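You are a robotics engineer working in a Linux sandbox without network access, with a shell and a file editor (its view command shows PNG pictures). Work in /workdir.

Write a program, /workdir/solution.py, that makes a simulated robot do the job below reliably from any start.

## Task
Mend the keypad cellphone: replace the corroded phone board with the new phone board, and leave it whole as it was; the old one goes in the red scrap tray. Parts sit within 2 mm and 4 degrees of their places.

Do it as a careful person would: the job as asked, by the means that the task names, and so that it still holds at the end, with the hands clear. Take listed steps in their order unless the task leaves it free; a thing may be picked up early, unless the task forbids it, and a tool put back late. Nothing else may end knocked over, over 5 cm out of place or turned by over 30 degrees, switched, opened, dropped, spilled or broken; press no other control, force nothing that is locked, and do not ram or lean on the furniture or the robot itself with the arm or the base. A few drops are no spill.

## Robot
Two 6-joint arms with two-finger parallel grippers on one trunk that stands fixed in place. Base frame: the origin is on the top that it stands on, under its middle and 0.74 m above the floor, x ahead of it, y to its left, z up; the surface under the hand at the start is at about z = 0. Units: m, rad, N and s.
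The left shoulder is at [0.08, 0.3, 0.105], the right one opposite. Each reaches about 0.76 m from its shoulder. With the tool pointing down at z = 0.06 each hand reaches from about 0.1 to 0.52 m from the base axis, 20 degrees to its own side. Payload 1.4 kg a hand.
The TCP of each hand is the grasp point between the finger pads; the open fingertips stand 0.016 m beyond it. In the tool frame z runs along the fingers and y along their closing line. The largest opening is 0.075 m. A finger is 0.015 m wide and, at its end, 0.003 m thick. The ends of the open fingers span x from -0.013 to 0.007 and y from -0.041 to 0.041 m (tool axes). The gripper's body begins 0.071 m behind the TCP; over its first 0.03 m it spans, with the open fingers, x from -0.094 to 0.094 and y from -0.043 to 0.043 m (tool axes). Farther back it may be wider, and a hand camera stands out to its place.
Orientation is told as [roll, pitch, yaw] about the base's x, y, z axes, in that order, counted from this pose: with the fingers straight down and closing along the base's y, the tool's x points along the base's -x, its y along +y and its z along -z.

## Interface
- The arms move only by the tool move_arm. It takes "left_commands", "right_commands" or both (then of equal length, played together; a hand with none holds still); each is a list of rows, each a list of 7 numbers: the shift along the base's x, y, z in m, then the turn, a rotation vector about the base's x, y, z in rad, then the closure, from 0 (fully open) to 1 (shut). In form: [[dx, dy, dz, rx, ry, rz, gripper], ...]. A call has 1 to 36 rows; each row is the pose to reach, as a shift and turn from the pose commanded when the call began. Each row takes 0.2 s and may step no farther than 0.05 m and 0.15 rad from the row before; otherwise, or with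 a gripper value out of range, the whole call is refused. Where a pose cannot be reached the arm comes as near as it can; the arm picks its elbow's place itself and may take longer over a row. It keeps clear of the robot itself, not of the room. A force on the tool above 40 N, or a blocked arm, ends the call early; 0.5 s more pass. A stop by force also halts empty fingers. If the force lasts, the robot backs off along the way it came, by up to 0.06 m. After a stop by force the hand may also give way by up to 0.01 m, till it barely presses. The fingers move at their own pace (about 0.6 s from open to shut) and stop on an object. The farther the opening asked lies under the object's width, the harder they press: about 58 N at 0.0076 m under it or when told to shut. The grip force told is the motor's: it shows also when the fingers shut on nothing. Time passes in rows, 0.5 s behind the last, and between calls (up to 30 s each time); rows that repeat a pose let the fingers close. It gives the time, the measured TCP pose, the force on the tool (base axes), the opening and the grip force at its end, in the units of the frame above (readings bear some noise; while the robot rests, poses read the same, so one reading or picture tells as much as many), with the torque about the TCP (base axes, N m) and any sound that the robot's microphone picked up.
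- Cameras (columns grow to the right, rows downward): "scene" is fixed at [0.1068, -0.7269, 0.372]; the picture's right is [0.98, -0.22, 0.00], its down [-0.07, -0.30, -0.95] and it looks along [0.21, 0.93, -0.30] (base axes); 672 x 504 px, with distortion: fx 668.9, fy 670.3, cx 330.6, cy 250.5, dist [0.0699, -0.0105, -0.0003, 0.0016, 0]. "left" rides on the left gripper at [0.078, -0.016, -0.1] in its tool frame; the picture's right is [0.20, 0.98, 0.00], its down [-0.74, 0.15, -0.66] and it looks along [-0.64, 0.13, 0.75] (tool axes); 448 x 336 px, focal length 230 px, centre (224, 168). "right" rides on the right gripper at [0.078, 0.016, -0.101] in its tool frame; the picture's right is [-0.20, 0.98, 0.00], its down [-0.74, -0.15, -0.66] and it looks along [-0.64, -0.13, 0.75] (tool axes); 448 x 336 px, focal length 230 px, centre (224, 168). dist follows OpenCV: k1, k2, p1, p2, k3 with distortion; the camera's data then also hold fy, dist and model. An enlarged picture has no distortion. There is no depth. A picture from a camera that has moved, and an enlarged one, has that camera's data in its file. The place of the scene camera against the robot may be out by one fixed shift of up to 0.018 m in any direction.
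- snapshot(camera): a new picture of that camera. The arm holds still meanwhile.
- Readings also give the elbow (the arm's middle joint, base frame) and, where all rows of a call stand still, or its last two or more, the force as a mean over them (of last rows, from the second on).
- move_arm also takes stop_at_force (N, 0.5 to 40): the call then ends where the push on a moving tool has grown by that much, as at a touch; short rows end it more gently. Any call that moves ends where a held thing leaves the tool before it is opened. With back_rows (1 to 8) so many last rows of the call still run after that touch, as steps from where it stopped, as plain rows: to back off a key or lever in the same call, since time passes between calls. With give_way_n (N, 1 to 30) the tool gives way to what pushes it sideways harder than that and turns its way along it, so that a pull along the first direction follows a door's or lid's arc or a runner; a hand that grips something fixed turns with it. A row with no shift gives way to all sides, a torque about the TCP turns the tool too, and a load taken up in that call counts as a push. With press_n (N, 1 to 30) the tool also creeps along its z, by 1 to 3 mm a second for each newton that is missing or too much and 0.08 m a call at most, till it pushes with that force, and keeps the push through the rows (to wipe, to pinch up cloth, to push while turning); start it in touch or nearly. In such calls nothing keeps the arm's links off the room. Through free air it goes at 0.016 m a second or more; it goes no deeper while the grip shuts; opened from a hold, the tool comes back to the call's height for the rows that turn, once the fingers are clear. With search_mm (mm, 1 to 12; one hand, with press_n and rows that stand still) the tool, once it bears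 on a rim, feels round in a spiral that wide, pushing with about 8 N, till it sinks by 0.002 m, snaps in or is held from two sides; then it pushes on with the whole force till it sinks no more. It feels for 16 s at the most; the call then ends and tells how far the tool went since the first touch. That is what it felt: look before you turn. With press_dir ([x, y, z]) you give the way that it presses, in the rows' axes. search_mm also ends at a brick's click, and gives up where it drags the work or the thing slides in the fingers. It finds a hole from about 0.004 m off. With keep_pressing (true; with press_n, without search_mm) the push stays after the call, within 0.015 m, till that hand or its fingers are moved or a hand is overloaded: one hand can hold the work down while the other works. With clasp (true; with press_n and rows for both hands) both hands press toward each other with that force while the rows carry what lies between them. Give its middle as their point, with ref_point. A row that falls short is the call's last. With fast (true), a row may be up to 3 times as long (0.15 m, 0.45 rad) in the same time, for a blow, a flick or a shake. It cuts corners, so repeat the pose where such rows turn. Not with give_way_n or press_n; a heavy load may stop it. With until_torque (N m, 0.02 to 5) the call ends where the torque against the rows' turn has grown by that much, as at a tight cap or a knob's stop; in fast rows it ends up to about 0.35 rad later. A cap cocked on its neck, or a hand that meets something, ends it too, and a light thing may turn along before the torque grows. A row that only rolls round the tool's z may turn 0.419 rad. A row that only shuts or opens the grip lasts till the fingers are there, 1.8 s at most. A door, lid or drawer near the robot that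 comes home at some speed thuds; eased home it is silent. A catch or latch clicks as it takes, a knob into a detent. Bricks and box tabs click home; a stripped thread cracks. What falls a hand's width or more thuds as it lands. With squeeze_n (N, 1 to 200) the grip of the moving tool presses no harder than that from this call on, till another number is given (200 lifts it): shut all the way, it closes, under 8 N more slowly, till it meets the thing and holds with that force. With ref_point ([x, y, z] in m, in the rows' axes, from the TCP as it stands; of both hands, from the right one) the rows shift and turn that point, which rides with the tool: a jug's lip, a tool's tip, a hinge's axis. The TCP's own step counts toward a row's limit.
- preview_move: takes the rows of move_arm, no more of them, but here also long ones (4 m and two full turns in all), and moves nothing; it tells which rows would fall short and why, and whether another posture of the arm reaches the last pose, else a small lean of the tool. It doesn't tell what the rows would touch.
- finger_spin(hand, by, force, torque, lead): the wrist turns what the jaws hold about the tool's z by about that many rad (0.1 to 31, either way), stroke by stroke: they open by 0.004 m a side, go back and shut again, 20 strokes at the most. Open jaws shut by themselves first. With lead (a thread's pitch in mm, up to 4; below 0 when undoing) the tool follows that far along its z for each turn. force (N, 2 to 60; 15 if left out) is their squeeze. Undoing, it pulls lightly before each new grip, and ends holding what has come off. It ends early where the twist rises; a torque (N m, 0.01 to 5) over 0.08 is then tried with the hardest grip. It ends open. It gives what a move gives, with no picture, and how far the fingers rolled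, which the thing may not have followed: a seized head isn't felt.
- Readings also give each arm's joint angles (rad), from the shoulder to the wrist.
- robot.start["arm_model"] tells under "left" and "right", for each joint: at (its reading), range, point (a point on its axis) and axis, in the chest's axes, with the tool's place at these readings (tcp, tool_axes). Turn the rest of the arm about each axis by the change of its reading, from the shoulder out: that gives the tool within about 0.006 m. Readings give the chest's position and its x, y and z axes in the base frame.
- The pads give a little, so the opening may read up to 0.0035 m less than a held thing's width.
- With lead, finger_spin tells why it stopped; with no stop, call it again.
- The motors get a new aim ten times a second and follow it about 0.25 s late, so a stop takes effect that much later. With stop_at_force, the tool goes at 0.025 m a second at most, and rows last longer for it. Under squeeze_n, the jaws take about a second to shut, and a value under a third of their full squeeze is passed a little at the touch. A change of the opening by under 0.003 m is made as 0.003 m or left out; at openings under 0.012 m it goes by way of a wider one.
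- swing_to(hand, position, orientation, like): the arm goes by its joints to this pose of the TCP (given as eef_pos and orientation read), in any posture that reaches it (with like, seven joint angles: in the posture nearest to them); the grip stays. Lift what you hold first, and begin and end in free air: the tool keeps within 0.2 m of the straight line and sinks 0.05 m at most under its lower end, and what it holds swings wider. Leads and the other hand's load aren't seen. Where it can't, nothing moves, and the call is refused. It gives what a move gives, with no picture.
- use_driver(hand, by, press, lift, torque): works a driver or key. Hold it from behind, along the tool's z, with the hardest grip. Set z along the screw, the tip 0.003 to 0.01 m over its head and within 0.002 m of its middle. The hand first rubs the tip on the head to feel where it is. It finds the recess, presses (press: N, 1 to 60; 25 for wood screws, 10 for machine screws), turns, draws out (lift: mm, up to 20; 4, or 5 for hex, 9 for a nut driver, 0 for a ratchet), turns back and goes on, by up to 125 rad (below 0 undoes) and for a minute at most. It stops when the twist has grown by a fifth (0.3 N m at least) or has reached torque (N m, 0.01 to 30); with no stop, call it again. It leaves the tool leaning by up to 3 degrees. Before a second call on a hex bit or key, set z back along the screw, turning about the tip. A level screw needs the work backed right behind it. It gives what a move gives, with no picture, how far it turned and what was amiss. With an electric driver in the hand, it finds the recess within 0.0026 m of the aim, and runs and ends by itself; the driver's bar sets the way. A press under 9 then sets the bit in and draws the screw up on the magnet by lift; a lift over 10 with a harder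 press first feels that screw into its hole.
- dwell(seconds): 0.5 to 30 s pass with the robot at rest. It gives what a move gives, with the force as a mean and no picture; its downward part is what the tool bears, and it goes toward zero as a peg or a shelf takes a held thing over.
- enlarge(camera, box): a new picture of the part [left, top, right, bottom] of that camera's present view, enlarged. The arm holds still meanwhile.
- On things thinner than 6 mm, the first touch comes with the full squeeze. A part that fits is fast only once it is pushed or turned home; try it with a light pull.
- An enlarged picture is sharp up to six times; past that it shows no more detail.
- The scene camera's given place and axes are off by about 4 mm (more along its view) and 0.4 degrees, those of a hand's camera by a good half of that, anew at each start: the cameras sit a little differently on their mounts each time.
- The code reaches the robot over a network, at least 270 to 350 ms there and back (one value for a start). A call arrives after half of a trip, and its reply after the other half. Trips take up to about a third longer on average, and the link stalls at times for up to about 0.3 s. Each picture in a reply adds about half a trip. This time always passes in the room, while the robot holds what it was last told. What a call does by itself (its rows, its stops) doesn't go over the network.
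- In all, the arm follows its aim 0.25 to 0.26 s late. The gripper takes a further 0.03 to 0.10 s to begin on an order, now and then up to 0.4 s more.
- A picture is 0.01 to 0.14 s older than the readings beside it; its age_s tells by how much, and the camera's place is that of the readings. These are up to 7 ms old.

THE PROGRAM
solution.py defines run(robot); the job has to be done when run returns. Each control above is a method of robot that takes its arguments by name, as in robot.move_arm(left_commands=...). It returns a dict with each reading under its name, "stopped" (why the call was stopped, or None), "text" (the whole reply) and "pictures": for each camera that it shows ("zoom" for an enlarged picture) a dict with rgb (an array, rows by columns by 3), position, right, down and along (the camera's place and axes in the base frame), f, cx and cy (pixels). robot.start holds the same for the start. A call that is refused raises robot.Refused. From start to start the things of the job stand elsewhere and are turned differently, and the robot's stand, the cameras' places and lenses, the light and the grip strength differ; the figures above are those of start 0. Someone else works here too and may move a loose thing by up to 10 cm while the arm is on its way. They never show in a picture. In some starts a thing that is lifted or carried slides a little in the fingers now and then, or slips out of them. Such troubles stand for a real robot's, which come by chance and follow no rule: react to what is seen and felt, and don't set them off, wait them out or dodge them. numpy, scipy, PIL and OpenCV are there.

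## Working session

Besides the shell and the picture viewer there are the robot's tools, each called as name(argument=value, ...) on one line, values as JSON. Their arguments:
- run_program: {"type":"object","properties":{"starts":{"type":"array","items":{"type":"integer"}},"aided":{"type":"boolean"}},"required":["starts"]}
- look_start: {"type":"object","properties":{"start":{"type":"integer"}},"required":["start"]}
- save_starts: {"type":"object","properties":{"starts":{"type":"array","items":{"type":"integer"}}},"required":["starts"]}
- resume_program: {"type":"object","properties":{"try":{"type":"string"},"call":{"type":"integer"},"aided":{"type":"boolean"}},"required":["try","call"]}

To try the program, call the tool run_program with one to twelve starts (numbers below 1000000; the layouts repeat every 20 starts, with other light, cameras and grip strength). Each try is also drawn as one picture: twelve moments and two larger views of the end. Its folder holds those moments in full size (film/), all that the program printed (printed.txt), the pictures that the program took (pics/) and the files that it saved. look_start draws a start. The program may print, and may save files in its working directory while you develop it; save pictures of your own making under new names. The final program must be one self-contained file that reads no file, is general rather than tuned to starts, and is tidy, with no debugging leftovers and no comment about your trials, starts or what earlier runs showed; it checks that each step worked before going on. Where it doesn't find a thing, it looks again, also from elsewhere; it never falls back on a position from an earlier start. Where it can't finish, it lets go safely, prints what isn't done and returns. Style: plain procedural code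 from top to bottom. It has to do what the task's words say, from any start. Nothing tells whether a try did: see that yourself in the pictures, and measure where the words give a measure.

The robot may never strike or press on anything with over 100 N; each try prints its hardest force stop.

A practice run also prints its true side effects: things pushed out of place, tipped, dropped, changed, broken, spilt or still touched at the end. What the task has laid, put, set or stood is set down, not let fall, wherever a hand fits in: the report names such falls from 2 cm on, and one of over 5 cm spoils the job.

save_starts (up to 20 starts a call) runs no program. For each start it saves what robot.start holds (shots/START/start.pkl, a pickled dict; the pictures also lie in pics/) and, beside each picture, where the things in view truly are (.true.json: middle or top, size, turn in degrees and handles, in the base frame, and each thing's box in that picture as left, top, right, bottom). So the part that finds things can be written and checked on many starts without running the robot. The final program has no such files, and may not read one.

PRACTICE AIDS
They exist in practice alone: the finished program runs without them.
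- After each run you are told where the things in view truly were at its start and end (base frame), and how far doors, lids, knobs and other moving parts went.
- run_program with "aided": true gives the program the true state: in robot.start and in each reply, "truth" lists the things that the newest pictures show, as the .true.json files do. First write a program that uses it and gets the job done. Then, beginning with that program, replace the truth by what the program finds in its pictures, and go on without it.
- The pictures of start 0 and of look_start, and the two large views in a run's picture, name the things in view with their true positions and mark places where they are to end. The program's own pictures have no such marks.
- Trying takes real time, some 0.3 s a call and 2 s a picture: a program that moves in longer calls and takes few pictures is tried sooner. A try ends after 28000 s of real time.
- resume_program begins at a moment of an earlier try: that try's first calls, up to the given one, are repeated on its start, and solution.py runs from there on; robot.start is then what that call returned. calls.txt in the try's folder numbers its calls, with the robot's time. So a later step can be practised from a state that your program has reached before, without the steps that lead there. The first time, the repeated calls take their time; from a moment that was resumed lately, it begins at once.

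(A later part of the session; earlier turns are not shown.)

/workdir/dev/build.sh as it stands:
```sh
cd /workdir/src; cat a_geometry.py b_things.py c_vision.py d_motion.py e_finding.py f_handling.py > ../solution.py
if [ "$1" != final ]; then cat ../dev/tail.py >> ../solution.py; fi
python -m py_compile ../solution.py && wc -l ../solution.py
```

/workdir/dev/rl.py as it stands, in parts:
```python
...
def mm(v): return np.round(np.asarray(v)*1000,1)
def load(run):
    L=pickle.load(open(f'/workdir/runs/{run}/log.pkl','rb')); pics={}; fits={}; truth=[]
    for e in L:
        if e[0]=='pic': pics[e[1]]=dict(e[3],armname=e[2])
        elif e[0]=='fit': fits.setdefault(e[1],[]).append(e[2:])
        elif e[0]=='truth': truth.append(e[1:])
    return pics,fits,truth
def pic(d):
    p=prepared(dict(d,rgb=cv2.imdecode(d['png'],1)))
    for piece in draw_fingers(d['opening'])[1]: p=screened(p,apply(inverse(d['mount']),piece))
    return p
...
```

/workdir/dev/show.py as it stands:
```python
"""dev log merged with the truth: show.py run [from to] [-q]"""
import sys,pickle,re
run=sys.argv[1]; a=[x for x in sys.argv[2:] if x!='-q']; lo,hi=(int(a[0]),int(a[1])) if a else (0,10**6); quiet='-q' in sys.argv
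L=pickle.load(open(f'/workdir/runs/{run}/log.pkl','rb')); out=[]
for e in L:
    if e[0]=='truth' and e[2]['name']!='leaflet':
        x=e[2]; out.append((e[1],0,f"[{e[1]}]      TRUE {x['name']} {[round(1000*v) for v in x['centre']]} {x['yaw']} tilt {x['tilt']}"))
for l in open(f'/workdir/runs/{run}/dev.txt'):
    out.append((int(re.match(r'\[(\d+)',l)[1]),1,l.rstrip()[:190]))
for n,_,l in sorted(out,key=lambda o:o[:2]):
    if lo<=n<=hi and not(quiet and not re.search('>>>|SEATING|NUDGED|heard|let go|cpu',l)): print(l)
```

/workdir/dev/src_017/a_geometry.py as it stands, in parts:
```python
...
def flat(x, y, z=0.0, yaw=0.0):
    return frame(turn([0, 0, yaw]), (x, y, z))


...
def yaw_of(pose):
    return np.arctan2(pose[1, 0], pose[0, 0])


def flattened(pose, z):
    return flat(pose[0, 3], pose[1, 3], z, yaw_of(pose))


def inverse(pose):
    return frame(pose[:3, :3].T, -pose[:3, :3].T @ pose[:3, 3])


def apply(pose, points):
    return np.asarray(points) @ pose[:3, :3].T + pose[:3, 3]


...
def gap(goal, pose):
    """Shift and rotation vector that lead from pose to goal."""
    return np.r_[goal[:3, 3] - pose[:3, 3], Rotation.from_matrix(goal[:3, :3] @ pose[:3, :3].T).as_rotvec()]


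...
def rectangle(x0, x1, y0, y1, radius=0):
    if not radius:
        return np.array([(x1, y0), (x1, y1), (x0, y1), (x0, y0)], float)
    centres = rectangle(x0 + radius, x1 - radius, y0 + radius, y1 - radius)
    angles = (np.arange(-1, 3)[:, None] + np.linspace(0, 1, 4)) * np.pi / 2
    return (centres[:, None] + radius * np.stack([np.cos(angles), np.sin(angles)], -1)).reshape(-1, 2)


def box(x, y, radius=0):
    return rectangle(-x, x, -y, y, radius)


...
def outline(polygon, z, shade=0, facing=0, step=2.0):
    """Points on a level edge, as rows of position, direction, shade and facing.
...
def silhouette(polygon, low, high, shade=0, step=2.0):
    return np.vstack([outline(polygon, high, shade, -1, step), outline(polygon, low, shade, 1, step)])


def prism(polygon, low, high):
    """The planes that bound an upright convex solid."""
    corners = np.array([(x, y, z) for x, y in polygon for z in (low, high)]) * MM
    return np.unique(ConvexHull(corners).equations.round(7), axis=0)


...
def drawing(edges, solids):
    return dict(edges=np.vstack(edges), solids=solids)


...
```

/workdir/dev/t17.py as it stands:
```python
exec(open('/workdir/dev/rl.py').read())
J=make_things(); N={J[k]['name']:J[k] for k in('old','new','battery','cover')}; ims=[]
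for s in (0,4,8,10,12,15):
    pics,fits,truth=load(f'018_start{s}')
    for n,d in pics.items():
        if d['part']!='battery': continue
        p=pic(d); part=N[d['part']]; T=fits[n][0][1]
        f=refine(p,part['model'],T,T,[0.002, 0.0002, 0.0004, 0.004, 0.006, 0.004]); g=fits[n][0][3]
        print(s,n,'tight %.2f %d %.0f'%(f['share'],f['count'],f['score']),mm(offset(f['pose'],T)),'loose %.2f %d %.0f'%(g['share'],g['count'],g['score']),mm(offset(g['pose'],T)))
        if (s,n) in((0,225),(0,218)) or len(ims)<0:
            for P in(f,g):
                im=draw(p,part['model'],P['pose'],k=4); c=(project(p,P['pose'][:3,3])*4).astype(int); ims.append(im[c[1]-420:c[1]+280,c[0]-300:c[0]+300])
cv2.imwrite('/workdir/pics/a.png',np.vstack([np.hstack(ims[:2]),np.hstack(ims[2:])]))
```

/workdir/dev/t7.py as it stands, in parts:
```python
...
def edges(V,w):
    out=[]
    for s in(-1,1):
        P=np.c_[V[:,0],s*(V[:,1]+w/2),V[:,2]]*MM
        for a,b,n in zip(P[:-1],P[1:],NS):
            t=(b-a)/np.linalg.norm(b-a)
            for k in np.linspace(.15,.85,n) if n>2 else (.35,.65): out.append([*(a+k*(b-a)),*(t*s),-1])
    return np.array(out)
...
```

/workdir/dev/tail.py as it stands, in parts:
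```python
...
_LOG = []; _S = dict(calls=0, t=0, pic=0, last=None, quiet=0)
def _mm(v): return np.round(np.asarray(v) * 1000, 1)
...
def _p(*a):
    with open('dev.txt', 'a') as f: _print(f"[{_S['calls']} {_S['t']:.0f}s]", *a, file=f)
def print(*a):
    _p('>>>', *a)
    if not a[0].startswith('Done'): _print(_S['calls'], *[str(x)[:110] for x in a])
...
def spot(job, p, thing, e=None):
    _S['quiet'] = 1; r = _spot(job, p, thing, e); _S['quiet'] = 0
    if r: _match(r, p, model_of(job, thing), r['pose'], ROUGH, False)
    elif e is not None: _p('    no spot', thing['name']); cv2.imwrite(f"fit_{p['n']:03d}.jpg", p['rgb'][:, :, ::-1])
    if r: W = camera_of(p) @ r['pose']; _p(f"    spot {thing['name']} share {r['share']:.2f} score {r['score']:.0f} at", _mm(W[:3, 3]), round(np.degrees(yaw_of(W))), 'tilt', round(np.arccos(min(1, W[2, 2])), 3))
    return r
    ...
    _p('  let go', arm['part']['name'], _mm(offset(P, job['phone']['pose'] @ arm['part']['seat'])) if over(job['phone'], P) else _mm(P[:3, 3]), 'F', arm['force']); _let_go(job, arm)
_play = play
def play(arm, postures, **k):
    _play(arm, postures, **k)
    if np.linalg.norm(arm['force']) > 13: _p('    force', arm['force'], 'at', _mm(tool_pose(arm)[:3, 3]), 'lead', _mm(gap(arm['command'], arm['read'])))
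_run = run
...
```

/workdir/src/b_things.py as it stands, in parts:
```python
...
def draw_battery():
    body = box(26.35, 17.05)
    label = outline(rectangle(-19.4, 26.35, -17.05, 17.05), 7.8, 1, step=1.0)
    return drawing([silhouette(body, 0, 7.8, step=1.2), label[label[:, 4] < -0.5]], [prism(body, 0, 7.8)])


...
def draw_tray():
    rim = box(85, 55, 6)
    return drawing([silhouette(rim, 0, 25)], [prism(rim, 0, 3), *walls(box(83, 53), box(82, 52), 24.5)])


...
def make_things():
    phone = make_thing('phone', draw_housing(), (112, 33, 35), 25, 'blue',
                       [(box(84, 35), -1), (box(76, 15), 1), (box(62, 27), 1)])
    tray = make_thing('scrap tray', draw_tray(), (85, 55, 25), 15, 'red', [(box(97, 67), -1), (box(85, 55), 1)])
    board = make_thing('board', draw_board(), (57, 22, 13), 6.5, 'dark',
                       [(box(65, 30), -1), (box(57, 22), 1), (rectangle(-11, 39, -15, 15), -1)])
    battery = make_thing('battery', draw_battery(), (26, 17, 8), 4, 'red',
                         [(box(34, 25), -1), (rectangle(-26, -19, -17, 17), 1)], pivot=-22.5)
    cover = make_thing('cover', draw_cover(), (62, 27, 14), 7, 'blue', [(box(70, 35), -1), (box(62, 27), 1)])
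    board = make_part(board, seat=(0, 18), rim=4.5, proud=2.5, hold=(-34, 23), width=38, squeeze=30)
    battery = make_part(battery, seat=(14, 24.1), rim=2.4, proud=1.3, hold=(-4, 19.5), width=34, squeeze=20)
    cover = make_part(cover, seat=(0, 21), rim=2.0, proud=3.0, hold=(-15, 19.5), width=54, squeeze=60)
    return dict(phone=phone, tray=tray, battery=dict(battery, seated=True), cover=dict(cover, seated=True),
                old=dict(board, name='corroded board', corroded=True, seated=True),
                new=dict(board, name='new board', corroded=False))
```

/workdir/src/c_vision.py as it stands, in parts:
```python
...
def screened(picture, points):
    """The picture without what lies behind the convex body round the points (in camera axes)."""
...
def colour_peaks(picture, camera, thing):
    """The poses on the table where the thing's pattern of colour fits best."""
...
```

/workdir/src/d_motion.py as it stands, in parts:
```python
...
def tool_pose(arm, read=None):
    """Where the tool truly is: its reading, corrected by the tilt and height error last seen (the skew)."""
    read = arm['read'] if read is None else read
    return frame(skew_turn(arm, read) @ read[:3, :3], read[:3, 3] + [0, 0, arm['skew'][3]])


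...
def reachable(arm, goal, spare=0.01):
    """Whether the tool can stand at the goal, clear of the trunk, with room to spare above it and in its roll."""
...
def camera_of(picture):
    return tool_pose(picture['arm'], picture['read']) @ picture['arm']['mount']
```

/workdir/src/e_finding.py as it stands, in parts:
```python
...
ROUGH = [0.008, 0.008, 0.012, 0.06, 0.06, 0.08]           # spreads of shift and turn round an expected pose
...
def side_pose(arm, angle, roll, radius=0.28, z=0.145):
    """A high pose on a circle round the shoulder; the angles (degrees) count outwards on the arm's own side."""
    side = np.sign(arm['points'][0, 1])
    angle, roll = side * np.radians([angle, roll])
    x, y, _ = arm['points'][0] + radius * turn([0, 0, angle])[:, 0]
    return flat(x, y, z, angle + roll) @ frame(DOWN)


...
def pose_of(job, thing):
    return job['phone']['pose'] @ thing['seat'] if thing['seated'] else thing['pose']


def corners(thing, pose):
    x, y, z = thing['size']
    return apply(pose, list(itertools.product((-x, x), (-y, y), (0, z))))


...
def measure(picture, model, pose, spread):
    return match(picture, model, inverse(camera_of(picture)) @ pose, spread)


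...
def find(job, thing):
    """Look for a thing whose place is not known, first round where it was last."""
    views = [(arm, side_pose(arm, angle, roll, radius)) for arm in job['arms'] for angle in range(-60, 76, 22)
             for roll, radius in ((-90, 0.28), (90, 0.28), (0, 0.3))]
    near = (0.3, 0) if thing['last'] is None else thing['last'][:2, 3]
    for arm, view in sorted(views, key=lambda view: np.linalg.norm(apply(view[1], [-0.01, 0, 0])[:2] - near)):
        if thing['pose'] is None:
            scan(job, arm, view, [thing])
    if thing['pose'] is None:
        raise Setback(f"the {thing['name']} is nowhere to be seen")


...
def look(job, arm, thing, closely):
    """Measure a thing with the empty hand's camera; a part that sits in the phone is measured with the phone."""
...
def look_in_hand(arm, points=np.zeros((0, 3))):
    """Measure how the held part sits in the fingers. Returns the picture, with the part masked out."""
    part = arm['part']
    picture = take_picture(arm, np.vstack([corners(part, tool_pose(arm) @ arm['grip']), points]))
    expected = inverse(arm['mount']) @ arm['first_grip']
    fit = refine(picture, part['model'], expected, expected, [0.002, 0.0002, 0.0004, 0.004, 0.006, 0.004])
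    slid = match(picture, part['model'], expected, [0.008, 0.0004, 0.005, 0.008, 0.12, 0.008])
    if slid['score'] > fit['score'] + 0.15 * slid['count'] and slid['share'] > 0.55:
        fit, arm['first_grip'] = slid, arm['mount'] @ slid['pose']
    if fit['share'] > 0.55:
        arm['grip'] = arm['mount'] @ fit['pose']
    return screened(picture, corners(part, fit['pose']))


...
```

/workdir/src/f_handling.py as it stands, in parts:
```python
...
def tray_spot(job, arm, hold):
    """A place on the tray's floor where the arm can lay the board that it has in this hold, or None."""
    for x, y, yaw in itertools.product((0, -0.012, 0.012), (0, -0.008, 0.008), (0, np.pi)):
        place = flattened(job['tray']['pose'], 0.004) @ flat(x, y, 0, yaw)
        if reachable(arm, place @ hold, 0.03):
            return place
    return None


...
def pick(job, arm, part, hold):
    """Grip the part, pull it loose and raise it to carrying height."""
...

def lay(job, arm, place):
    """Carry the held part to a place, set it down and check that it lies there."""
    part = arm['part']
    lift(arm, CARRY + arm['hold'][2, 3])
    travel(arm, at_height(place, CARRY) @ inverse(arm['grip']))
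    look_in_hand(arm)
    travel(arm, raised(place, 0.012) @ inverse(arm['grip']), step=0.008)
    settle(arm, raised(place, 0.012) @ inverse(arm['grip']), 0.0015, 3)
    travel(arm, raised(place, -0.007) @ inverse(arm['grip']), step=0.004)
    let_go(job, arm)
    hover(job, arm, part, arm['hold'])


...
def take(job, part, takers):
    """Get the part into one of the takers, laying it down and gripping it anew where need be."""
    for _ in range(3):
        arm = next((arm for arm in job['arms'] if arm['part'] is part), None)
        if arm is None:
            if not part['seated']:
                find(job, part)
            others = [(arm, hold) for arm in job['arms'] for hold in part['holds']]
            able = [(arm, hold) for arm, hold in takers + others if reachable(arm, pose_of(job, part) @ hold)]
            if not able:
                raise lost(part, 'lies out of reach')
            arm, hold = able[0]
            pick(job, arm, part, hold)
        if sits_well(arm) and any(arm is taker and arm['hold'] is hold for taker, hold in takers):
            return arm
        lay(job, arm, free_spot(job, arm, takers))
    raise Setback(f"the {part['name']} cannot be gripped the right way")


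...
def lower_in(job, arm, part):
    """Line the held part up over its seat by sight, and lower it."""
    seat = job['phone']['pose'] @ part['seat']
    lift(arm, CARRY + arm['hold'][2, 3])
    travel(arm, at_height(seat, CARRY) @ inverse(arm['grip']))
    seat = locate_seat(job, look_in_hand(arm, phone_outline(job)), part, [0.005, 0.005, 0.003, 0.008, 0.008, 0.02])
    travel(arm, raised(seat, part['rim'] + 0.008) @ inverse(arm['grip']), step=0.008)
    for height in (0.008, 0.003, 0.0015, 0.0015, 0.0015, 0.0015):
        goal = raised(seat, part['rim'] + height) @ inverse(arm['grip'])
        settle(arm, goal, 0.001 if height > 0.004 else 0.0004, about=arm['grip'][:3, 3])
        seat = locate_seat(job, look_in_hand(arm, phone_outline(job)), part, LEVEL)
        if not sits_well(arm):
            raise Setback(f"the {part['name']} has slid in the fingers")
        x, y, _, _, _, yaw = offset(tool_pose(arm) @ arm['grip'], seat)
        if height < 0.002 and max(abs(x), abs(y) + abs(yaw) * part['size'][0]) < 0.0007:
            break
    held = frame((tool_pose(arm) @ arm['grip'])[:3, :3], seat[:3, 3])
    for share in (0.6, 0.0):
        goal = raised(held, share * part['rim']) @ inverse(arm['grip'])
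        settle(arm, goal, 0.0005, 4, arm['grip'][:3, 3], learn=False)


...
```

View /workdir/pics/a.png

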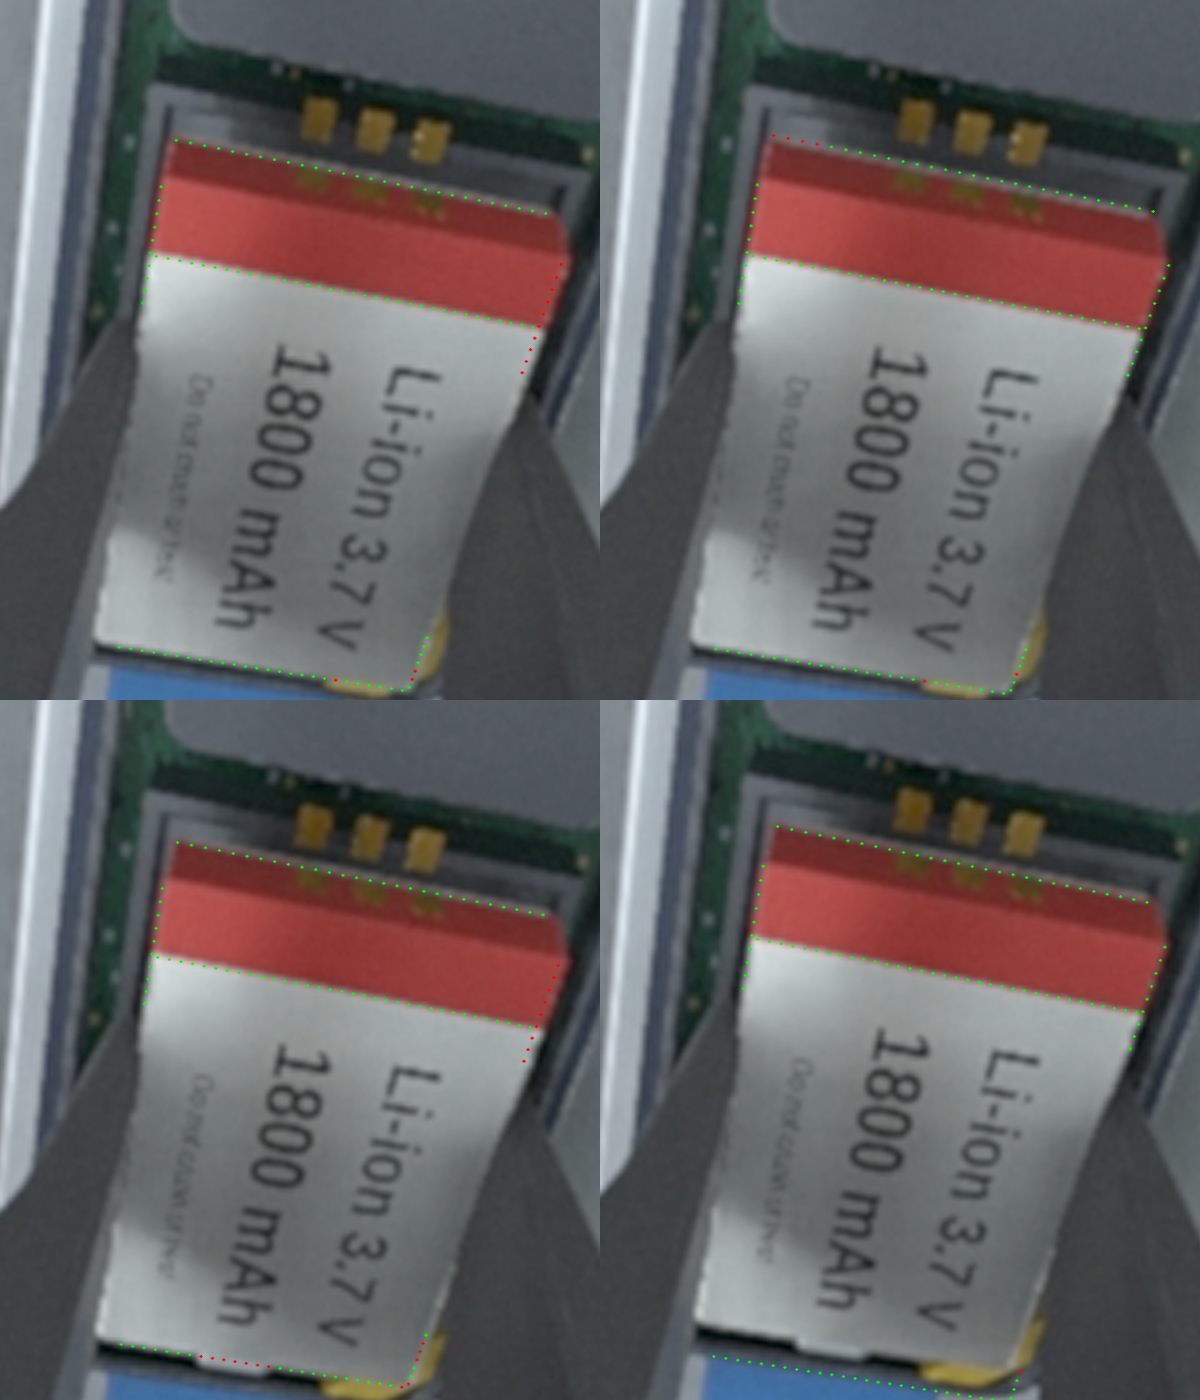

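```bash
cd /workdir && cat > dev/sub.py <<'E'
def sub(p, *pairs):
    p='/workdir/'+p; s=open(p).read()
    for a,b in pairs:
        assert s.count(a)==1,(p,a,s.count(a))
        s=s.replace(a,b)
    open(p,'w').write(s)
E
cd dev && python - <<'E'
from sub import sub
sub('src/b_things.py',("""    label = outline(rectangle(-19.4, 26.35, -17.05, 17.05), 7.8, 1, step=1.0)
    return drawing([silhouette(body, 0, 7.8, step=1.2), label[label[:, 4] < -0.5]], [prism(body, 0, 7.8)])
""","""    edges = silhouette(body, 0, 7.8, step=1.2)
    edges[(edges[:, 0] > -0.019) & (edges[:, 2] > 0), 6] = 1
    stripe = outline(rectangle(-19.4, 26.35, -17.05, 17.05), 7.8, 1, step=1.0)
    return drawing([edges, stripe[stripe[:, 4] < -0.5]], [prism(body, 0, 7.8)])
"""),("[(box(84, 35), -1), (box(76, 15), 1), (box(62, 27), 1)]","[(box(84, 35), -1), (box(76, 15), 1), (box(62, 27), 1), (box(55, 20), 0)]"))
E
python t17.py | cut -c1-150
cat > t18.py <<'E'
exec(open('/workdir/dev/rl.py').read())
def mkjob(off=()):
    J=make_things(); J['parts']=[J[k] for k in('old','new','battery','cover')]
    for k in off: J[k]['seated']=False
    return J
def P(run,n):
    d=load(run)[0][n]; p=pic(d); arm=dict(skew=d['skew'],mount=d['mount'],points=np.array([[.08,.3 if d['armname']=='left' else -.3,0]])); p['arm']=arm; return p,d
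if __name__=='__main__':
  J=mkjob(('cover','battery'))
  for n in (154,156,159,163,166,171,176):
    p,d=P('018_start10',n); print(n,[(mm(q[:2,3]),round(np.degrees(yaw_of(q)))) for q in colour_peaks(p,camera_of(p),J['phone'])]); f=spot(J,p,J['phone']); print(f and (f['share'],f['score']))
  p,d=P('018_start12',127); p=screened(p,corners(J['old'],inverse(d['mount'])@d['grip']))
  for q in colour_peaks(p,camera_of(p),J['tray'])+[flat(.258,-.155,0,np.radians(-71))]:
    f=measure(p,J['tray']['model'],q,ROUGH); print(mm(q[:2,3]),round(np.degrees(yaw_of(q))),f['share'],f['count'],f['score'],mm((camera_of(p)@f['pose'])[:3,3]))
E
python t18.py
```

```text
0 74 tight 0.65 77 34 [ 0.5  0.1 -0.4 -0.3 -5.  -0.8] loose 0.91 107 59 [ 0.8  0.2 -0.8  1.6 -5.9  0.1]
0 205 tight 0.83 96 47 [ 0.2  0.1  0.   1.7 -1.3 -3.5] loose 0.99 115 65 [ 0.4  0.1 -0.3  4.7 -5.6 -6.3]
0 208 tight 0.81 93 49 [ 0.2 -0.1 -0.1  2.1 -1.8 -1.7] loose 0.92 106 59 [-1.6 -0.2  2.2  4.  18.6  0.3]
0 218 tight 0.82 94 50 [ 0.3 -0.1 -0.   1.8 -4.6 -1.2] loose 0.95 108 63 [-1.7 -0.1  2.4  3.3 16.4 -1.7]
0 225 tight 0.78 89 42 [ 0.3 -0.1 -0.   1.9 -5.7 -1.1] loose 0.98 109 64 [ -0.4  -0.2   3.7   3.4 -87.2  -7.4]
0 228 tight 0.64 72 27 [-0.3  0.1  0.4 -0.1  7.3 -1.3] loose 1.00 114 62 [ 0.1  0.3 -3.5  4.7 90.2  0.4]
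0 260 tight 0.84 99 49 [ 0.1 -0.   0.1  1.1 -3.4 -1.2] loose 0.91 107 63 [  0.7  -0.   -0.7   3.  -14.8  -1.9]
0 263 tight 0.86 102 58 [ 0.2 -0.  -0.   1.1 -3.8 -0.2] loose 0.91 107 66 [  1.4  -0.1  -1.7   4.  -27.2  -0.4]
0 274 tight 0.92 107 57 [ 0.1  0.1  0.1  0.6 -2.4 -1.2] loose 0.91 105 64 [-2.3  0.   3.3  1.5 29.6 -1.2]
0 284 tight 0.83 97 48 [ 0.1 -0.   0.1  1.3 -4.8 -0.1] loose 0.90 103 64 [ -0.2  -0.1   3.2   3.3 -85.2  -2.6]
0 293 tight 0.85 100 48 [ 0.2  0.   0.2  1.3 -5.9  0.7] loose 0.96 109 65 [  -0.5   -0.2    4.6    1.6 -112.5   -2.4]
4 72 tight 0.70 86 40 [-0.   0.  -0.5  0.6 -2.8 -0.5] loose 0.95 118 64 [ 0.3  0.1 -1.2 -4.3 -2.4 -5.3]
4 218 tight 0.82 98 54 [-0.5  0.2 -0.   0.8 -1.4 -3.4] loose 0.99 119 74 [-0.3  0.2 -0.3  0.2 -4.3 -6. ]
4 223 tight 0.93 112 65 [-0.5  0.2  0.1  0.9 -0.5 -2.1] loose 0.98 118 72 [-0.5  0.2 -0.   1.3 -1.7 -4.3]
4 232 tight 0.93 111 64 [-0.6  0.1  0.2  0.8 -2.5 -0.8] loose 0.95 112 72 [ -0.9  -0.1   3.1   2.3 -77.9  -2.1]
4 235 tight 0.90 108 60 [-0.5  0.   0.2  0.8 -2.3 -1.6] loose 0.96 112 69 [ -1.   -0.2   3.6   1.6 -90.8  -3.9]
8 77 tight 0.79 96 46 [ 0.5 -0.  -0.6  0.6 -1.4 -0.1] loose 0.92 112 61 [ 0.8 -0.1 -1.1 -3.8 -0.4 -3.5]
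8 221 tight 0.80 98 56 [ 0.1  0.   0.1 -0.2 -1.5 -0.9] loose 0.96 117 66 [ 0.1 -0.1  0.1 -2.7 -1.3 -3.1]
8 223 tight 0.97 116 72 [ 0.2  0.   0.  -0.5 -1.9 -0.1] loose 0.99 119 74 [ 0.3  0.  -0.1 -1.9 -5.  -1.2]
8 229 tight 0.87 104 59 [ 0.2  0.   0.1 -0.3 -3.2  0.1] loose 0.95 112 70 [ -0.   -0.2   2.2   0.5 -63.3  -1.9]
8 235 tight 0.90 108 63 [ 0.2  0.   0.  -0.3 -2.2 -0.6] loose 0.96 112 67 [ -0.2  -0.3   3.3   1.5 -85.1  -0.7]
8 240 tight 0.98 118 69 [ 0.2 -0.   0.1 -0.3 -2.   0.5] loose 1.00 121 71 [ 0.1 -0.   0.2 -0.9 -2.5  0.7]
10 141 tight 0.70 83 42 [-0.8 -0.1  0.   2.3 -0.3 -2.7] loose 0.94 112 67 [-0.8 -0.1 -0.1  3.2  2.8 -4.1]
12 72 tight 0.69 81 36 [ 0.9  0.  -0.5 -1.1 -5.4  0.8] loose 1.00 119 63 [ 1.1  0.  -1.1 -3.7 -2.2 -1. ]
12 273 tight 0.86 100 52 [-0.8 -0.1 -0.   1.2 -3.1 -0.2] loose 0.92 109 63 [  0.4  -0.2  -1.5   3.6 -23.8   1.3]
12 277 tight 0.95 110 59 [-0.8  0.   0.1  0.8 -2.2  0.5] loose 0.95 110 61 [-1.1  0.1  0.4  3.4 -0.7  3.2]
12 288 tight 0.80 93 45 [-0.7 -0.1  0.   0.9 -5.3  0.3] loose 0.93 105 65 [ -1.1  -0.1   3.4   3.3 -94.   -2.9]
12 295 tight 0.83 96 46 [-0.7 -0.   0.   1.1 -4.2  0.4] loose 0.95 106 65 [  -1.3   -0.2    4.     2.6 -108.7   -2.5]
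15 75 tight 0.77 91 45 [ 1.   0.  -0.6  0.2 -0.4 -1. ] loose 0.93 110 64 [ 1.2  0.1 -0.9  1.3  1.  -0.7]
15 246 tight 0.88 102 61 [-0.   0.   0.2  0.3 -1.3 -0.2] loose 0.99 116 72 [-0.1 -0.1  0.3 -1.2 -0.2 -2.8]
15 250 tight 0.93 109 70 [-0.   0.1  0.2  0.7 -0.8  0.3] loose 0.99 116 75 [-0.1  0.1  0.2  2.2 -0.1  1.2]
15 261 tight 0.89 102 64 [-0.   0.   0.2  0.4 -2.4  0.5] loose 0.97 111 70 [ -0.3  -0.1   2.8  -0.9 -73.9  -1.5]
15 268 tight 0.97 114 71 [ 0.   0.1  0.2  0.2 -1.7  0.3] loose 0.98 114 72 [ 0.   0.1  0.2  1.  -2.4  0.8]
154 [(array([351.2, 214. ]), 90), (array([511.2, -18.5]), 60)]
None
156 []
None
159 []
None
163 []
None
166 [(array([358.1, 225.3]), 90)]
None
171 [(array([351.9, 186. ]), 90), (array([534.4,  11. ]), 20)]
None
176 [(array([351.5, 217.4]), 90), (array([509. , -20.1]), 50)]
None
[ 258. -155.] -71 1.0 62 40.552086367371444 [ 254.3 -160.    -1. ]
```

```bash
cd /workdir/dev && python - <<'E'
from sub import sub
sub('src/b_things.py',("""    edges = silhouette(body, 0, 7.8, step=1.2)
    edges[(edges[:, 0] > -0.019) & (edges[:, 2] > 0), 6] = 1
""",""),("drawing([edges, stripe","drawing([silhouette(body, 0, 7.8, step=1.2), stripe"),(", (box(55, 20), 0)]","]"),
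("silhouette(rim, 0, 25)","silhouette(rim, 0, 25, step=1.3)"))
sub('src/e_finding.py',("slid['score'] > fit['score'] + 0.15 * slid['count'] and","slid['score'] > fit['score'] + 25 and"),
("""    views = [(arm, side_pose(arm, angle, roll, radius)) for arm in job['arms'] for angle in range(-60, 76, 22)
""","""    arms = [job['hand']] if thing is job['phone'] and job['hand'] else job['arms']
    views = [(arm, side_pose(arm, angle, roll, radius)) for arm in arms for angle in range(-60, 76, 22)
"""))
sub('src/f_handling.py',("""    for x, y, yaw in itertools.product((0, -0.012, 0.012), (0, -0.008, 0.008), (0, np.pi)):
        place = flattened(job['tray']['pose'], 0.004) @ flat(x, y, 0, yaw)
""","""    floor = flattened(job['tray']['pose'], 0.004)
    yaws = (0, np.pi) if (floor @ hold)[:3, 0] @ tool_pose(arm)[:3, 0] > 0 else (np.pi, 0)
    for x, y, yaw in itertools.product((0, -0.012, 0.012), (0, -0.008, 0.008), yaws):
        place = floor @ flat(x, y, 0, yaw)
"""),("""        if arm is None:
            if not part['seated']:
                find(job, part)
            others""","""        if part['seated']:
            arm = job['hand']
            pick(job, arm, part, part['holds'][0])
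        elif arm is None:
            find(job, part)
            others"""),("reachable(arm, pose_of(job, part) @ hold)]","reachable(arm, part['pose'] @ hold)]"),
("""    lay(job, arm, place)
    inside""","""    lay(job, arm, place)
    look(job, arm, tray, closely=False)
    inside"""),("[0.005, 0.005, 0.003, 0.008, 0.008, 0.02]","[0.008, 0.008, 0.004, 0.008, 0.008, 0.03]"))
sub('dev/tail.py',("_play = play\ndef play(arm, postures, **k):\n    _play(arm, postures, **k)\n","""_settle = settle
def settle(arm, goal, tolerance=0.0005, tries=10, about=np.zeros(3), learn=True):
    e = lambda: _mm(apply(tool_pose(arm), about) - apply(goal, about))
    _S['trace'] = [e()]; _S['e'] = e
    try: _settle(arm, goal, tolerance, tries, about, learn)
    finally: _S['e'] = None
    _p('      settle', ' '.join('%.1f' % np.linalg.norm(v) for v in _S['trace']), _S['trace'][-1], _mm(gap(goal, tool_pose(arm))[3:]))
_play = play
def play(arm, postures, **k):
    a = arm['joints']; _play(arm, postures, **k)
    if _S.get('e'): _S['trace'].append(_S['e']()); _LOG.append(('kick', _S['calls'], arm['name'], a, postures[0], postures[-1], arm['joints'], arm['kicks'].copy()))
"""))
E
cd ..; sh dev/build.sh
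```

```text
1230 ../solution.py
```

run_program(starts=[21,22,23,25,26,27,29,30,31,33,34,36], aided=true)

```text
start 21: the program ran to its end; ended at 545 s after 338 calls; force stops 0; side effects: none; picture: runs/019_start21/film.png
truly, at the start (base frame, m): new phone board middle [0.245, 0.451, 0.007], turned 40.0 degrees; blue back cover middle [0.375, 0.23, 0.028], turned -90.0 degrees; scrap top [0.324, 0.042, 0.004], turned -101.0 degrees; leaflet middle [0.607, 0.268, 0.133], turned -93.0 degrees; red scrap tray middle [0.324, 0.042, 0.013], turned -101.0 degrees
truly, at the end (base frame, m): blue back cover middle [0.375, 0.23, 0.028], turned -90.0 degrees; corroded phone board middle [0.321, 0.042, 0.011], turned -101.0 degrees; scrap top [0.324, 0.042, 0.004], turned -101.0 degrees; silver battery middle [0.32, -0.88, 0.005], turned -90.0 degrees
93 Setback: the left arm was stopped (stopped in row 1 (left hand): the held thing left the tool; the commanded p
142 Setback: the left arm was stopped (stopped in row 6 (left hand): the held thing left the tool; the commanded p
230 Setback: the left arm was stopped (stopped in row 1 (left hand): the held thing left the tool; the commanded p
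276 Setback: the cover lies elsewhere.

start 22: the program ran to its end; ended at 231 s after 114 calls; force stops 0; side effects: none; picture: runs/019_start22/film.png
truly, at the start (base frame, m): new phone board middle [0.318, 0.179, 0.007], turned -8.0 degrees; blue back cover middle [0.375, -0.02, 0.028], turned -90.0 degrees; scrap top [0.388, -0.221, 0.004], turned -99.0 degrees; red scrap tray middle [0.388, -0.221, 0.013], turned -99.0 degrees; leaflet middle [0.608, -0.164, 0.133], turned -93.0 degrees
truly, at the end (base frame, m): new phone board middle [0.318, 0.179, 0.007], turned -8.0 degrees; white battery middle [0.317, -0.03, 0.004], turned -86.0 degrees; blue back cover middle [0.261, 0.037, 0.007], turned -92.0 degrees; corroded phone board middle [0.36, -0.034, 0.026], turned -91.0 degrees; red scrap tray middle [0.388, -0.221, 0.013], turned -99.0 degrees
81 Setback: the battery is not gripped well.
85 Setback: the phone is not where it was.
91 Setback: the phone is not where it was.
95 Setback: the phone is not where it was.
99 Setback: the phone is not where it was.
103 Setback: the phone is not where it was.
107 Setback: the phone is not where it was.
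111 Setback: the phone is not where it was.
114 Not done: take the battery out; put the corroded board in the scrap tray; put the new board in; put the battery in; put

start 23: the program ran to its end; ended at 475 s after 284 calls; force stops 0; side effects: none; picture: runs/019_start23/film.png
truly, at the start (base frame, m): new phone board middle [0.352, 0.289, 0.007], turned -114.0 degrees; blue back cover middle [0.375, 0.08, 0.028], turned -90.0 degrees; scrap top [0.254, -0.14, 0.004], turned -95.0 degrees; red scrap tray middle [0.254, -0.14, 0.013], turned -95.0 degrees; leaflet middle [0.585, 0.026, 0.133], turned -87.0 degrees
truly, at the end (base frame, m): blue back cover middle [0.375, 0.08, 0.028], turned -90.0 degrees; corroded phone board middle [0.253, -0.141, 0.011], turned -94.0 degrees; scrap top [0.254, -0.14, 0.004], turned -95.0 degrees; red scrap tray middle [0.254, -0.14, 0.013], turned -95.0 degrees

start 25: the program ran to its end; ended at 517 s after 295 calls; force stops 0; side effects: none; picture: runs/019_start25/film.png
truly, at the start (base frame, m): new phone board middle [0.219, 0.069, 0.007], turned -112.0 degrees; blue back cover middle [0.375, 0.08, 0.028], turned -90.0 degrees; scrap top [0.344, -0.132, 0.004], turned -67.0 degrees; red scrap tray middle [0.344, -0.132, 0.013], turned -67.0 degrees; leaflet middle [0.58, 0.052, 0.133], turned -86.0 degrees
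truly, at the end (base frame, m): blue back cover middle [0.375, 0.08, 0.028], turned -90.0 degrees; corroded phone board middle [0.342, -0.137, 0.011], turned -67.0 degrees; scrap top [0.344, -0.132, 0.004], turned -67.0 degrees

start 26: the program ran to its end; ended at 620 s after 348 calls; force stops 0; side effects: none; picture: runs/019_start26/film.png
truly, at the start (base frame, m): new phone board middle [0.338, 0.173, 0.007], turned -110.0 degrees; blue back cover middle [0.375, -0.02, 0.028], turned -90.0 degrees; scrap top [0.315, -0.221, 0.004], turned -93.0 degrees; red scrap tray middle [0.315, -0.221, 0.013], turned -93.0 degrees; leaflet middle [0.589, -0.021, 0.133], turned -81.0 degrees
truly, at the end (base frame, m): blue back cover middle [0.375, -0.02, 0.028], turned -90.0 degrees; corroded phone board middle [0.314, -0.22, 0.011], turned -93.0 degrees; scrap top [0.315, -0.221, 0.004], turned -93.0 degrees; red scrap tray middle [0.315, -0.221, 0.013], turned -93.0 degrees

start 27: the program ran to its end; ended at 594 s after 311 calls; force stops 0; side effects: none; picture: runs/019_start27/film.png
truly, at the start (base frame, m): new phone board middle [0.164, 0.22, 0.007], turned 3.0 degrees; blue back cover middle [0.325, 0.18, 0.028], turned -90.0 degrees; scrap top [0.363, -0.11, 0.004], turned -70.0 degrees; red scrap tray middle [0.363, -0.11, 0.013], turned -70.0 degrees; leaflet middle [0.572, 0.105, 0.133], turned -90.0 degrees
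truly, at the end (base frame, m): new phone board middle [0.185, 0.108, 0.007], turned -11.0 degrees; white battery middle [0.216, 0.344, 0.004], turned -89.0 degrees; blue back cover middle [0.316, 0.42, 0.007], turned -59.0 degrees; corroded phone board middle [0.36, -0.102, 0.011], turned -71.0 degrees; scrap top [0.363, -0.11, 0.004], turned -70.0 degrees
122 Setback: the new board is not where it was.
152 Setback: the new board is not gripped well.
178 Setback: the new board is not gripped well.
204 Setback: the new board is not gripped well.
230 Setback: the new board is not gripped well.
256 Setback: the new board is not gripped well.
282 Setback: the new board is not gripped well.
308 Setback: the new board is not gripped well.
311 Not done: put the new board in; put the battery in; put the cover on; press the cover home

start 29: the program ran to its end; ended at 437 s after 252 calls; force stops 0; side effects: none; picture: runs/019_start29/film.png
truly, at the start (base frame, m): new phone board middle [0.151, 0.175, 0.007], turned -121.0 degrees; blue back cover middle [0.275, 0.08, 0.028], turned -90.0 degrees; red scrap tray middle [0.252, -0.135, 0.013], turned -110.0 degrees; leaflet middle [0.471, -0.026, 0.133], turned -88.0 degrees
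truly, at the end (base frame, m): blue back cover middle [0.275, 0.08, 0.028], turned -90.0 degrees; corroded phone board middle [0.249, -0.136, 0.011], turned -110.0 degrees; scrap top [0.252, -0.135, 0.004], turned -110.0 degrees; red scrap tray middle [0.252, -0.135, 0.013], turned -110.0 degrees

start 30: the program ran to its end; ended at 477 s after 262 calls; force stops 0; side effects: none; picture: runs/019_start30/film.png
truly, at the start (base frame, m): new phone board middle [0.192, 0.173, 0.007], turned 102.0 degrees; blue back cover middle [0.375, -0.02, 0.028], turned -90.0 degrees; scrap top [0.444, -0.309, 0.004], turned -97.0 degrees; red scrap tray middle [0.444, -0.309, 0.013], turned -97.0 degrees; leaflet middle [0.56, 0.076, 0.133], turned -102.0 degrees
truly, at the end (base frame, m): new phone board middle [0.192, 0.173, 0.007], turned 102.0 degrees; white battery middle [0.377, 0.017, 0.035], turned 89.0 degrees; blue back cover middle [0.359, 0.21, 0.007], turned -87.0 degrees; corroded phone board middle [0.375, -0.019, 0.025], turned -90.0 degrees; scrap top [0.444, -0.309, 0.004], turned -97.0 degrees; red scrap tray middle [0.444, -0.309, 0.013], turned -97.0 degrees
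54 Setback: the cover is not gripped well.
104 Setback: the battery is not gripped well.
124 Setback: the battery is not gripped well.
146 Setback: the battery is not gripped well.
168 Setback: the battery is not gripped well.
188 Setback: the battery is not gripped well.
211 Setback: the battery is not gripped well.
237 Setback: the battery is not gripped well.
258 Setback: the battery is not gripped well.
262 Not done: take the battery out; put the corroded board in the scrap tray; put the new board in; put the battery in; put

start 31: the program ran to its end; ended at 594 s after 361 calls; force stops 1, the hardest at 52 N; side effects: none; picture: runs/019_start31/film.png
truly, at the start (base frame, m): new phone board middle [0.242, 0.236, 0.007], turned 6.0 degrees; blue back cover middle [0.375, 0.08, 0.028], turned -90.0 degrees; scrap top [0.292, -0.183, 0.004], turned -113.0 degrees; red scrap tray middle [0.292, -0.183, 0.013], turned -113.0 degrees; leaflet middle [0.592, 0.136, 0.133], turned -94.0 degrees
truly, at the end (base frame, m): new phone board middle [0.219, 0.344, 0.007], turned 5.0 degrees; white battery middle [0.255, 0.141, 0.004], turned -119.0 degrees; blue back cover middle [0.359, 0.341, 0.007], turned -60.0 degrees; corroded phone board middle [0.294, -0.181, 0.011], turned -112.0 degrees; scrap top [0.292, -0.183, 0.004], turned -113.0 degrees; red scrap tray middle [0.292, -0.183, 0.013], turned -113.0 degrees; leaflet middle [0.592, 0.136, 0.133], turned -94.0 degrees
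158 Setback: the new board is not where it was.
192 Setback: the new board is not gripped well.
218 Setback: the new board is not gripped well.
245 Setback: the new board is not gripped well.
264 Setback: the left arm was stopped (stopped in row 3 (left hand): the force on the tool passed its limit at 52 
294 Setback: the new board is not gripped well.
325 Setback: the new board is not gripped well.
356 Setback: the new board is not gripped well.
361 Not done: put the new board in; put the battery in; put the cover on; press the cover home

start 33: the program ran to its end; ended at 601 s after 333 calls; force stops 0; side effects: none; picture: runs/019_start33/film.png
truly, at the start (base frame, m): new phone board middle [0.238, 0.209, 0.007], turned 74.0 degrees; blue back cover middle [0.325, 0.13, 0.028], turned -90.0 degrees; scrap top [0.317, -0.068, 0.004], turned -101.0 degrees; leaflet middle [0.522, 0.084, 0.133], turned -89.0 degrees; red scrap tray middle [0.317, -0.068, 0.013], turned -101.0 degrees
truly, at the end (base frame, m): blue back cover middle [0.325, 0.13, 0.028], turned -90.0 degrees; corroded phone board middle [0.316, -0.07, 0.011], turned -102.0 degrees; scrap top [0.317, -0.068, 0.004], turned -101.0 degrees
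95 Setback: the scrap tray is not where it was.
129 Setback: the scrap tray is not where it was.

start 34: the program ran to its end; ended at 495 s after 284 calls; force stops 0; side effects: none; picture: runs/019_start34/film.png
truly, at the start (base frame, m): new phone board middle [0.227, 0.139, 0.007], turned 25.0 degrees; blue back cover middle [0.375, 0.18, 0.028], turned -90.0 degrees; scrap top [0.435, -0.097, 0.004], turned -111.0 degrees; leaflet middle [0.596, 0.24, 0.133], turned -93.0 degrees; red scrap tray middle [0.435, -0.097, 0.013], turned -111.0 degrees
truly, at the end (base frame, m): blue back cover middle [0.375, 0.18, 0.028], turned -90.0 degrees; corroded phone board middle [0.426, -0.094, 0.011], turned -111.0 degrees; scrap top [0.435, -0.097, 0.004], turned -111.0 degrees

start 36: the program ran to its end; ended at 782 s after 390 calls; force stops 0; side effects: none; picture: runs/019_start36/film.png
truly, at the start (base frame, m): new phone board middle [0.374, 0.34, 0.007], turned -58.0 degrees; blue back cover middle [0.375, 0.13, 0.028], turned -90.0 degrees; scrap top [0.328, -0.111, 0.004], turned -124.0 degrees; leaflet middle [0.582, 0.183, 0.133], turned -97.0 degrees; red scrap tray middle [0.328, -0.111, 0.013], turned -124.0 degrees
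truly, at the end (base frame, m): new phone board middle [0.374, 0.34, 0.007], turned -58.0 degrees; white battery middle [0.26, 0.165, 0.004], turned -119.0 degrees; blue back cover middle [0.256, 0.288, 0.007], turned -89.0 degrees; corroded phone board middle [0.361, 0.506, 0.007], turned -59.0 degrees
107 Setback: the scrap tray is not where it was.
142 Setback: the scrap tray is not where it was.
182 Setback: the scrap tray is not where it was.
220 Setback: the scrap tray is not where it was.
258 Setback: the scrap tray is not where it was.
298 Setback: the scrap tray is not where it was.
339 Setback: the scrap tray is not where it was.
377 Setback: the scrap tray is not where it was.
390 Not done: put the corroded board in the scrap tray; put the new board in; put the battery in; put the cover on; press th
```

```bash
cd /workdir && python dev/show.py 019_start22 48 92; python dev/show.py 019_start30 28 125
```

```text
[48 97s] PICKED left cover  [-0.1  0.   0.3  0.   1.2  0. ] 0.0533
[48 97s]   free spot [260.  40.] -90
[50]      TRUE white battery [317, -30, 4] -86.0 tilt 180
[50]      TRUE blue back cover [263, 37, 52] -92.0 tilt 0
[50]      TRUE corroded phone board [357, -18, 41] -90.0 tilt 84
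[50 100s]     fit408 share 1.00 n 199 score 132 d [ 0.1 -0.1  0.2  0.2 -9.9  2.8]
[50 100s]   in hand [ 0.  -0.1  0.4  0.3 -7.9  2.7] w 0.0533
[52 104s]       settle 2.3 0.8 [-0.1  0.8 -0.2] [1.9 0.2 0.9]
[53 107s]   let go cover [259.2  41.3   0.4] F [ 1.9 -3.6  7.2]
[57]      TRUE blue back cover [261, 37, 7] -92.0 tilt 0
[57 113s]     spot cover share 1.00 score 143 at [261.3  42.8   1.1] -90 tilt 0.01
[57 113s]   look left cover [260.6  42.2   0. ] -89.8 skew [ 65.6 -28.8  -2.4]
[57 113s] >>> Done: take the cover off
[59 118s]     spot phone share 0.83 score 181 at [377.  -13.1  -0.8] -88 tilt 0.011
[59 118s]   look left battery [376.6 -26.7  24.1] -87.8 skew [ 71.6 -18.6  -0.3]
[65 128s]       settle 4.9 2.3 5.4 2.1 2.0 0.8 [ 0.5 -0.2  0.6] [33.2 17.4  0.7]
[66 128s]     fit873 share 0.83 n 259 score 133 d [ -0.9  -1.1   1.7 -17.5   1.3   2.3]
[66 128s]   look left battery [376.5 -25.8  24.1] -87.7 skew [ 83.6 -31.3  -1.9]
[73 140s]       settle 3.9 4.2 3.6 2.3 3.1 6.7 5.1 [-1.3 -0.3 -4.9] [-7.9  6.   2.3]
[74 140s]     fit873 share 0.70 n 212 score 101 d [ 0.3 -1.8  0.6  1.6  4.4  0.3]
[74 140s]   look left battery [374.7 -26.4  24.1] -87.7 skew [ 79.5 -33.5  -2.5]
[80 149s]       settle 5.5 5.1 5.0 2.3 2.3 2.5 2.8 [-0.5  0.1 -2.8] [-2.   6.1  0.4]
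[81 154s] >>> Setback: the battery is not gripped well.
[85]      TRUE corroded phone board [360, -34, 26] -91.0 tilt 169
[85 160s]     no spot phone
[85 160s] >>> Setback: the phone is not where it was.
[89 168s]     spot phone share 0.88 score 98 at [379.2 -12.6   4.4] -88 tilt 0.018
[91 173s]     no spot phone
[91 173s] >>> Setback: the phone is not where it was.
[32 78s]     spot phone share 0.95 score 151 at [375.  -36.4   7.3] -93 tilt 0.075
[32 78s]   look left cover [369.3 -33.8  21. ] -92.7 skew [-20.5  71.6  -5.7]
[39 91s]       settle 5.9 3.5 2.9 5.1 7.0 8.1 2.5 [-0.5  0.8 -2.3] [ -6.9 -14.3  -1.7]
[40 91s]     fit1281 share 0.93 n 279 score 152 d [ 4.1  1.3  3.3 14.7 -5.8  1. ]
[40 91s]   look left cover [369.6 -37.6  21. ] -92.7 skew [-26.3  86.2  -8.9]
[46 102s]       settle 7.3 4.5 4.3 1.8 1.1 0.4 [-0.3 -0.   0.3] [  4.5 -19.4  -1.4]
[47 102s]     fit1281 share 0.93 n 277 score 163 d [-1.1 -0.5 -0.1 -1.8  4.2  3.9]
[47 102s]   look left cover [369.2 -36.6  21. ] -92.4 skew [-28.1  82.   -8.8]
[53 112s]       settle 1.1 2.2 1.2 3.5 4.2 5.5 12.5 [ 4.1 -5.1 10.7] [17.7  0.  -1.1]
[54 114s] >>> Setback: the cover is not gripped well.
[57 119s]     spot phone share 0.94 score 161 at [371.7 -35.5   0.2] -92 tilt 0.006
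[57 119s]   look left cover [371.2 -35.4  21. ] -92.4 skew [-30.7  87.2  -9. ]
[59 124s]       settle 2.0 0.8 [-0.1 -0.3  0.7] [-4.3  2.2  2.2]
[60 124s]     fit1281 share 0.92 n 277 score 160 d [ 2.6 -2.   0.5 -0.4 -0.2 -3.6]
[60 124s]   look left cover [369.1 -37.9  21. ] -92.6 skew [-30.3  87.1  -9.5]
[67 137s]       settle 6.6 2.5 1.8 1.7 1.1 1.1 5.1 [-2.4  2.6 -3.7] [  7.9 -22.3  -2.6]
[68 137s]     fit1281 share 0.93 n 266 score 162 d [-1.   0.9 -0.6 -3.4 -1.2  3.8]
[68 137s]   look left cover [370.2 -36.9  21. ] -92.4 skew [-27.2  85.4  -8.9]
[70 141s]       settle 4.9 1.6 0.2 [-0.1  0.  -0.2] [8.7 0.5 2.7]
[72 144s] !! None ['heard: pop']
[74 146s] PICKED left cover  [-0.1  0.   0.1  0.   8.7  0. ] 0.0532
[74 146s]   free spot [360. 200.] -90
[76]      TRUE blue back cover [356, 205, 54] -87.0 tilt 5
[76 150s]     fit408 share 0.99 n 195 score 120 d [  0.8  -0.1   1.5   4.2 -78.    2.9]
[76 150s]   in hand [  0.7  -0.1   1.6   4.2 -69.2   2.9] w 0.0532
[78 154s]       settle 2.1 1.2 [ 0.6  0.5 -0.9] [ 5.7 -1.4 -0.8]
[79 157s]   let go cover [359.3 200.5  -3.3] F [2.2 0.6 5.2]
[83]      TRUE white battery [377, 16, 35] 89.0 tilt 180
[83]      TRUE blue back cover [359, 210, 7] -87.0 tilt 0
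[83]      TRUE corroded phone board [375, -20, 25] -90.0 tilt 0
[83 163s]     spot cover share 1.00 score 142 at [359.4 204.1  -2.1] -90 tilt 0.009
[83 163s]   look left cover [358.9 203.5   0. ] -89.6 skew [-35.2  89.5  -7. ]
[83 163s] >>> Done: take the cover off
[85 168s]     spot phone share 0.76 score 138 at [369.4 -36.2   2. ] -92 tilt 0.012
[85 168s]   look left battery [368.  -49.6  24.1] -92.4 skew [-29.6  97.1 -11. ]
[92 181s]       settle 3.2 5.6 11.9 4.7 4.5 7.5 0.6 [-0.4 -0.5  0.1] [27.6  2.5 -1.7]
[93 181s]     fit873 share 0.79 n 266 score 146 d [ 2.7  1.  -0.3 -4.4  3.7 -0.4]
[93 181s]   look left battery [369.1 -52.6  24.1] -92.4 skew [-29.1  91.4 -10.7]
[100 193s]       settle 1.6 3.1 3.2 0.8 1.2 3.7 2.9 [-1.1  1.3 -2.4] [  5.2 -16.1  -1. ]
[101 193s]     fit873 share 0.74 n 222 score 119 d [-1.3  0.8 -0.6  2.3 -3.2 -0.3]
[101 193s]   look left battery [369.9 -51.2  24.1] -92.4 skew [-28.5  95.3 -10.2]
[103 196s]       settle 2.7 1.1 0.8 [ 0.6 -0.   0.5] [ 1.6 -5.9 -2.4]
[104 201s] >>> Setback: the battery is not gripped well.
[105 204s]     force [-8.  10.7 -5.5] at [379.3 -58.1  95.6] lead [-8.8 11.1 -7.4 61.  44.6 -3.7]
[107 206s]     spot phone share 0.75 score 157 at [370.6 -35.4   0.3] -92 tilt 0.007
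[107 206s]   look left battery [369.5 -49.5  24.1] -92.3 skew [-33.6  99.6 -10.4]
[108 208s]       settle 1.0 [-1.  -0.1  0.2] [-2.8 -3.4 -0.8]
[109 208s]     fit873 share 0.78 n 265 score 146 d [ 2.8 -0.8 -0.1 -6.2  2.7 -1. ]
[109 208s]   look left battery [369.  -52.4  24.1] -92.4 skew [-31.   93.3 -10.3]
[116 220s]       settle 2.7 1.5 2.2 6.8 4.4 2.6 3.3 [-1.6  1.2 -2.6] [ -2.8 -13.2   0.8]
[117 220s]     fit873 share 0.72 n 219 score 117 d [-0.2 -0.1 -0.1  1.7 -1.9 -2.9]
[117 220s]   look left battery [368.8 -52.1  24.1] -92.6 skew [-30.9  95.9 -10.2]
[123 231s]       settle 3.0 3.5 2.3 7.3 4.8 1.5 0.5 [-0.2 -0.5 -0.1] [ 5.7 -7.8 -0.8]
[124 236s] >>> Setback: the battery is not gripped well.
```

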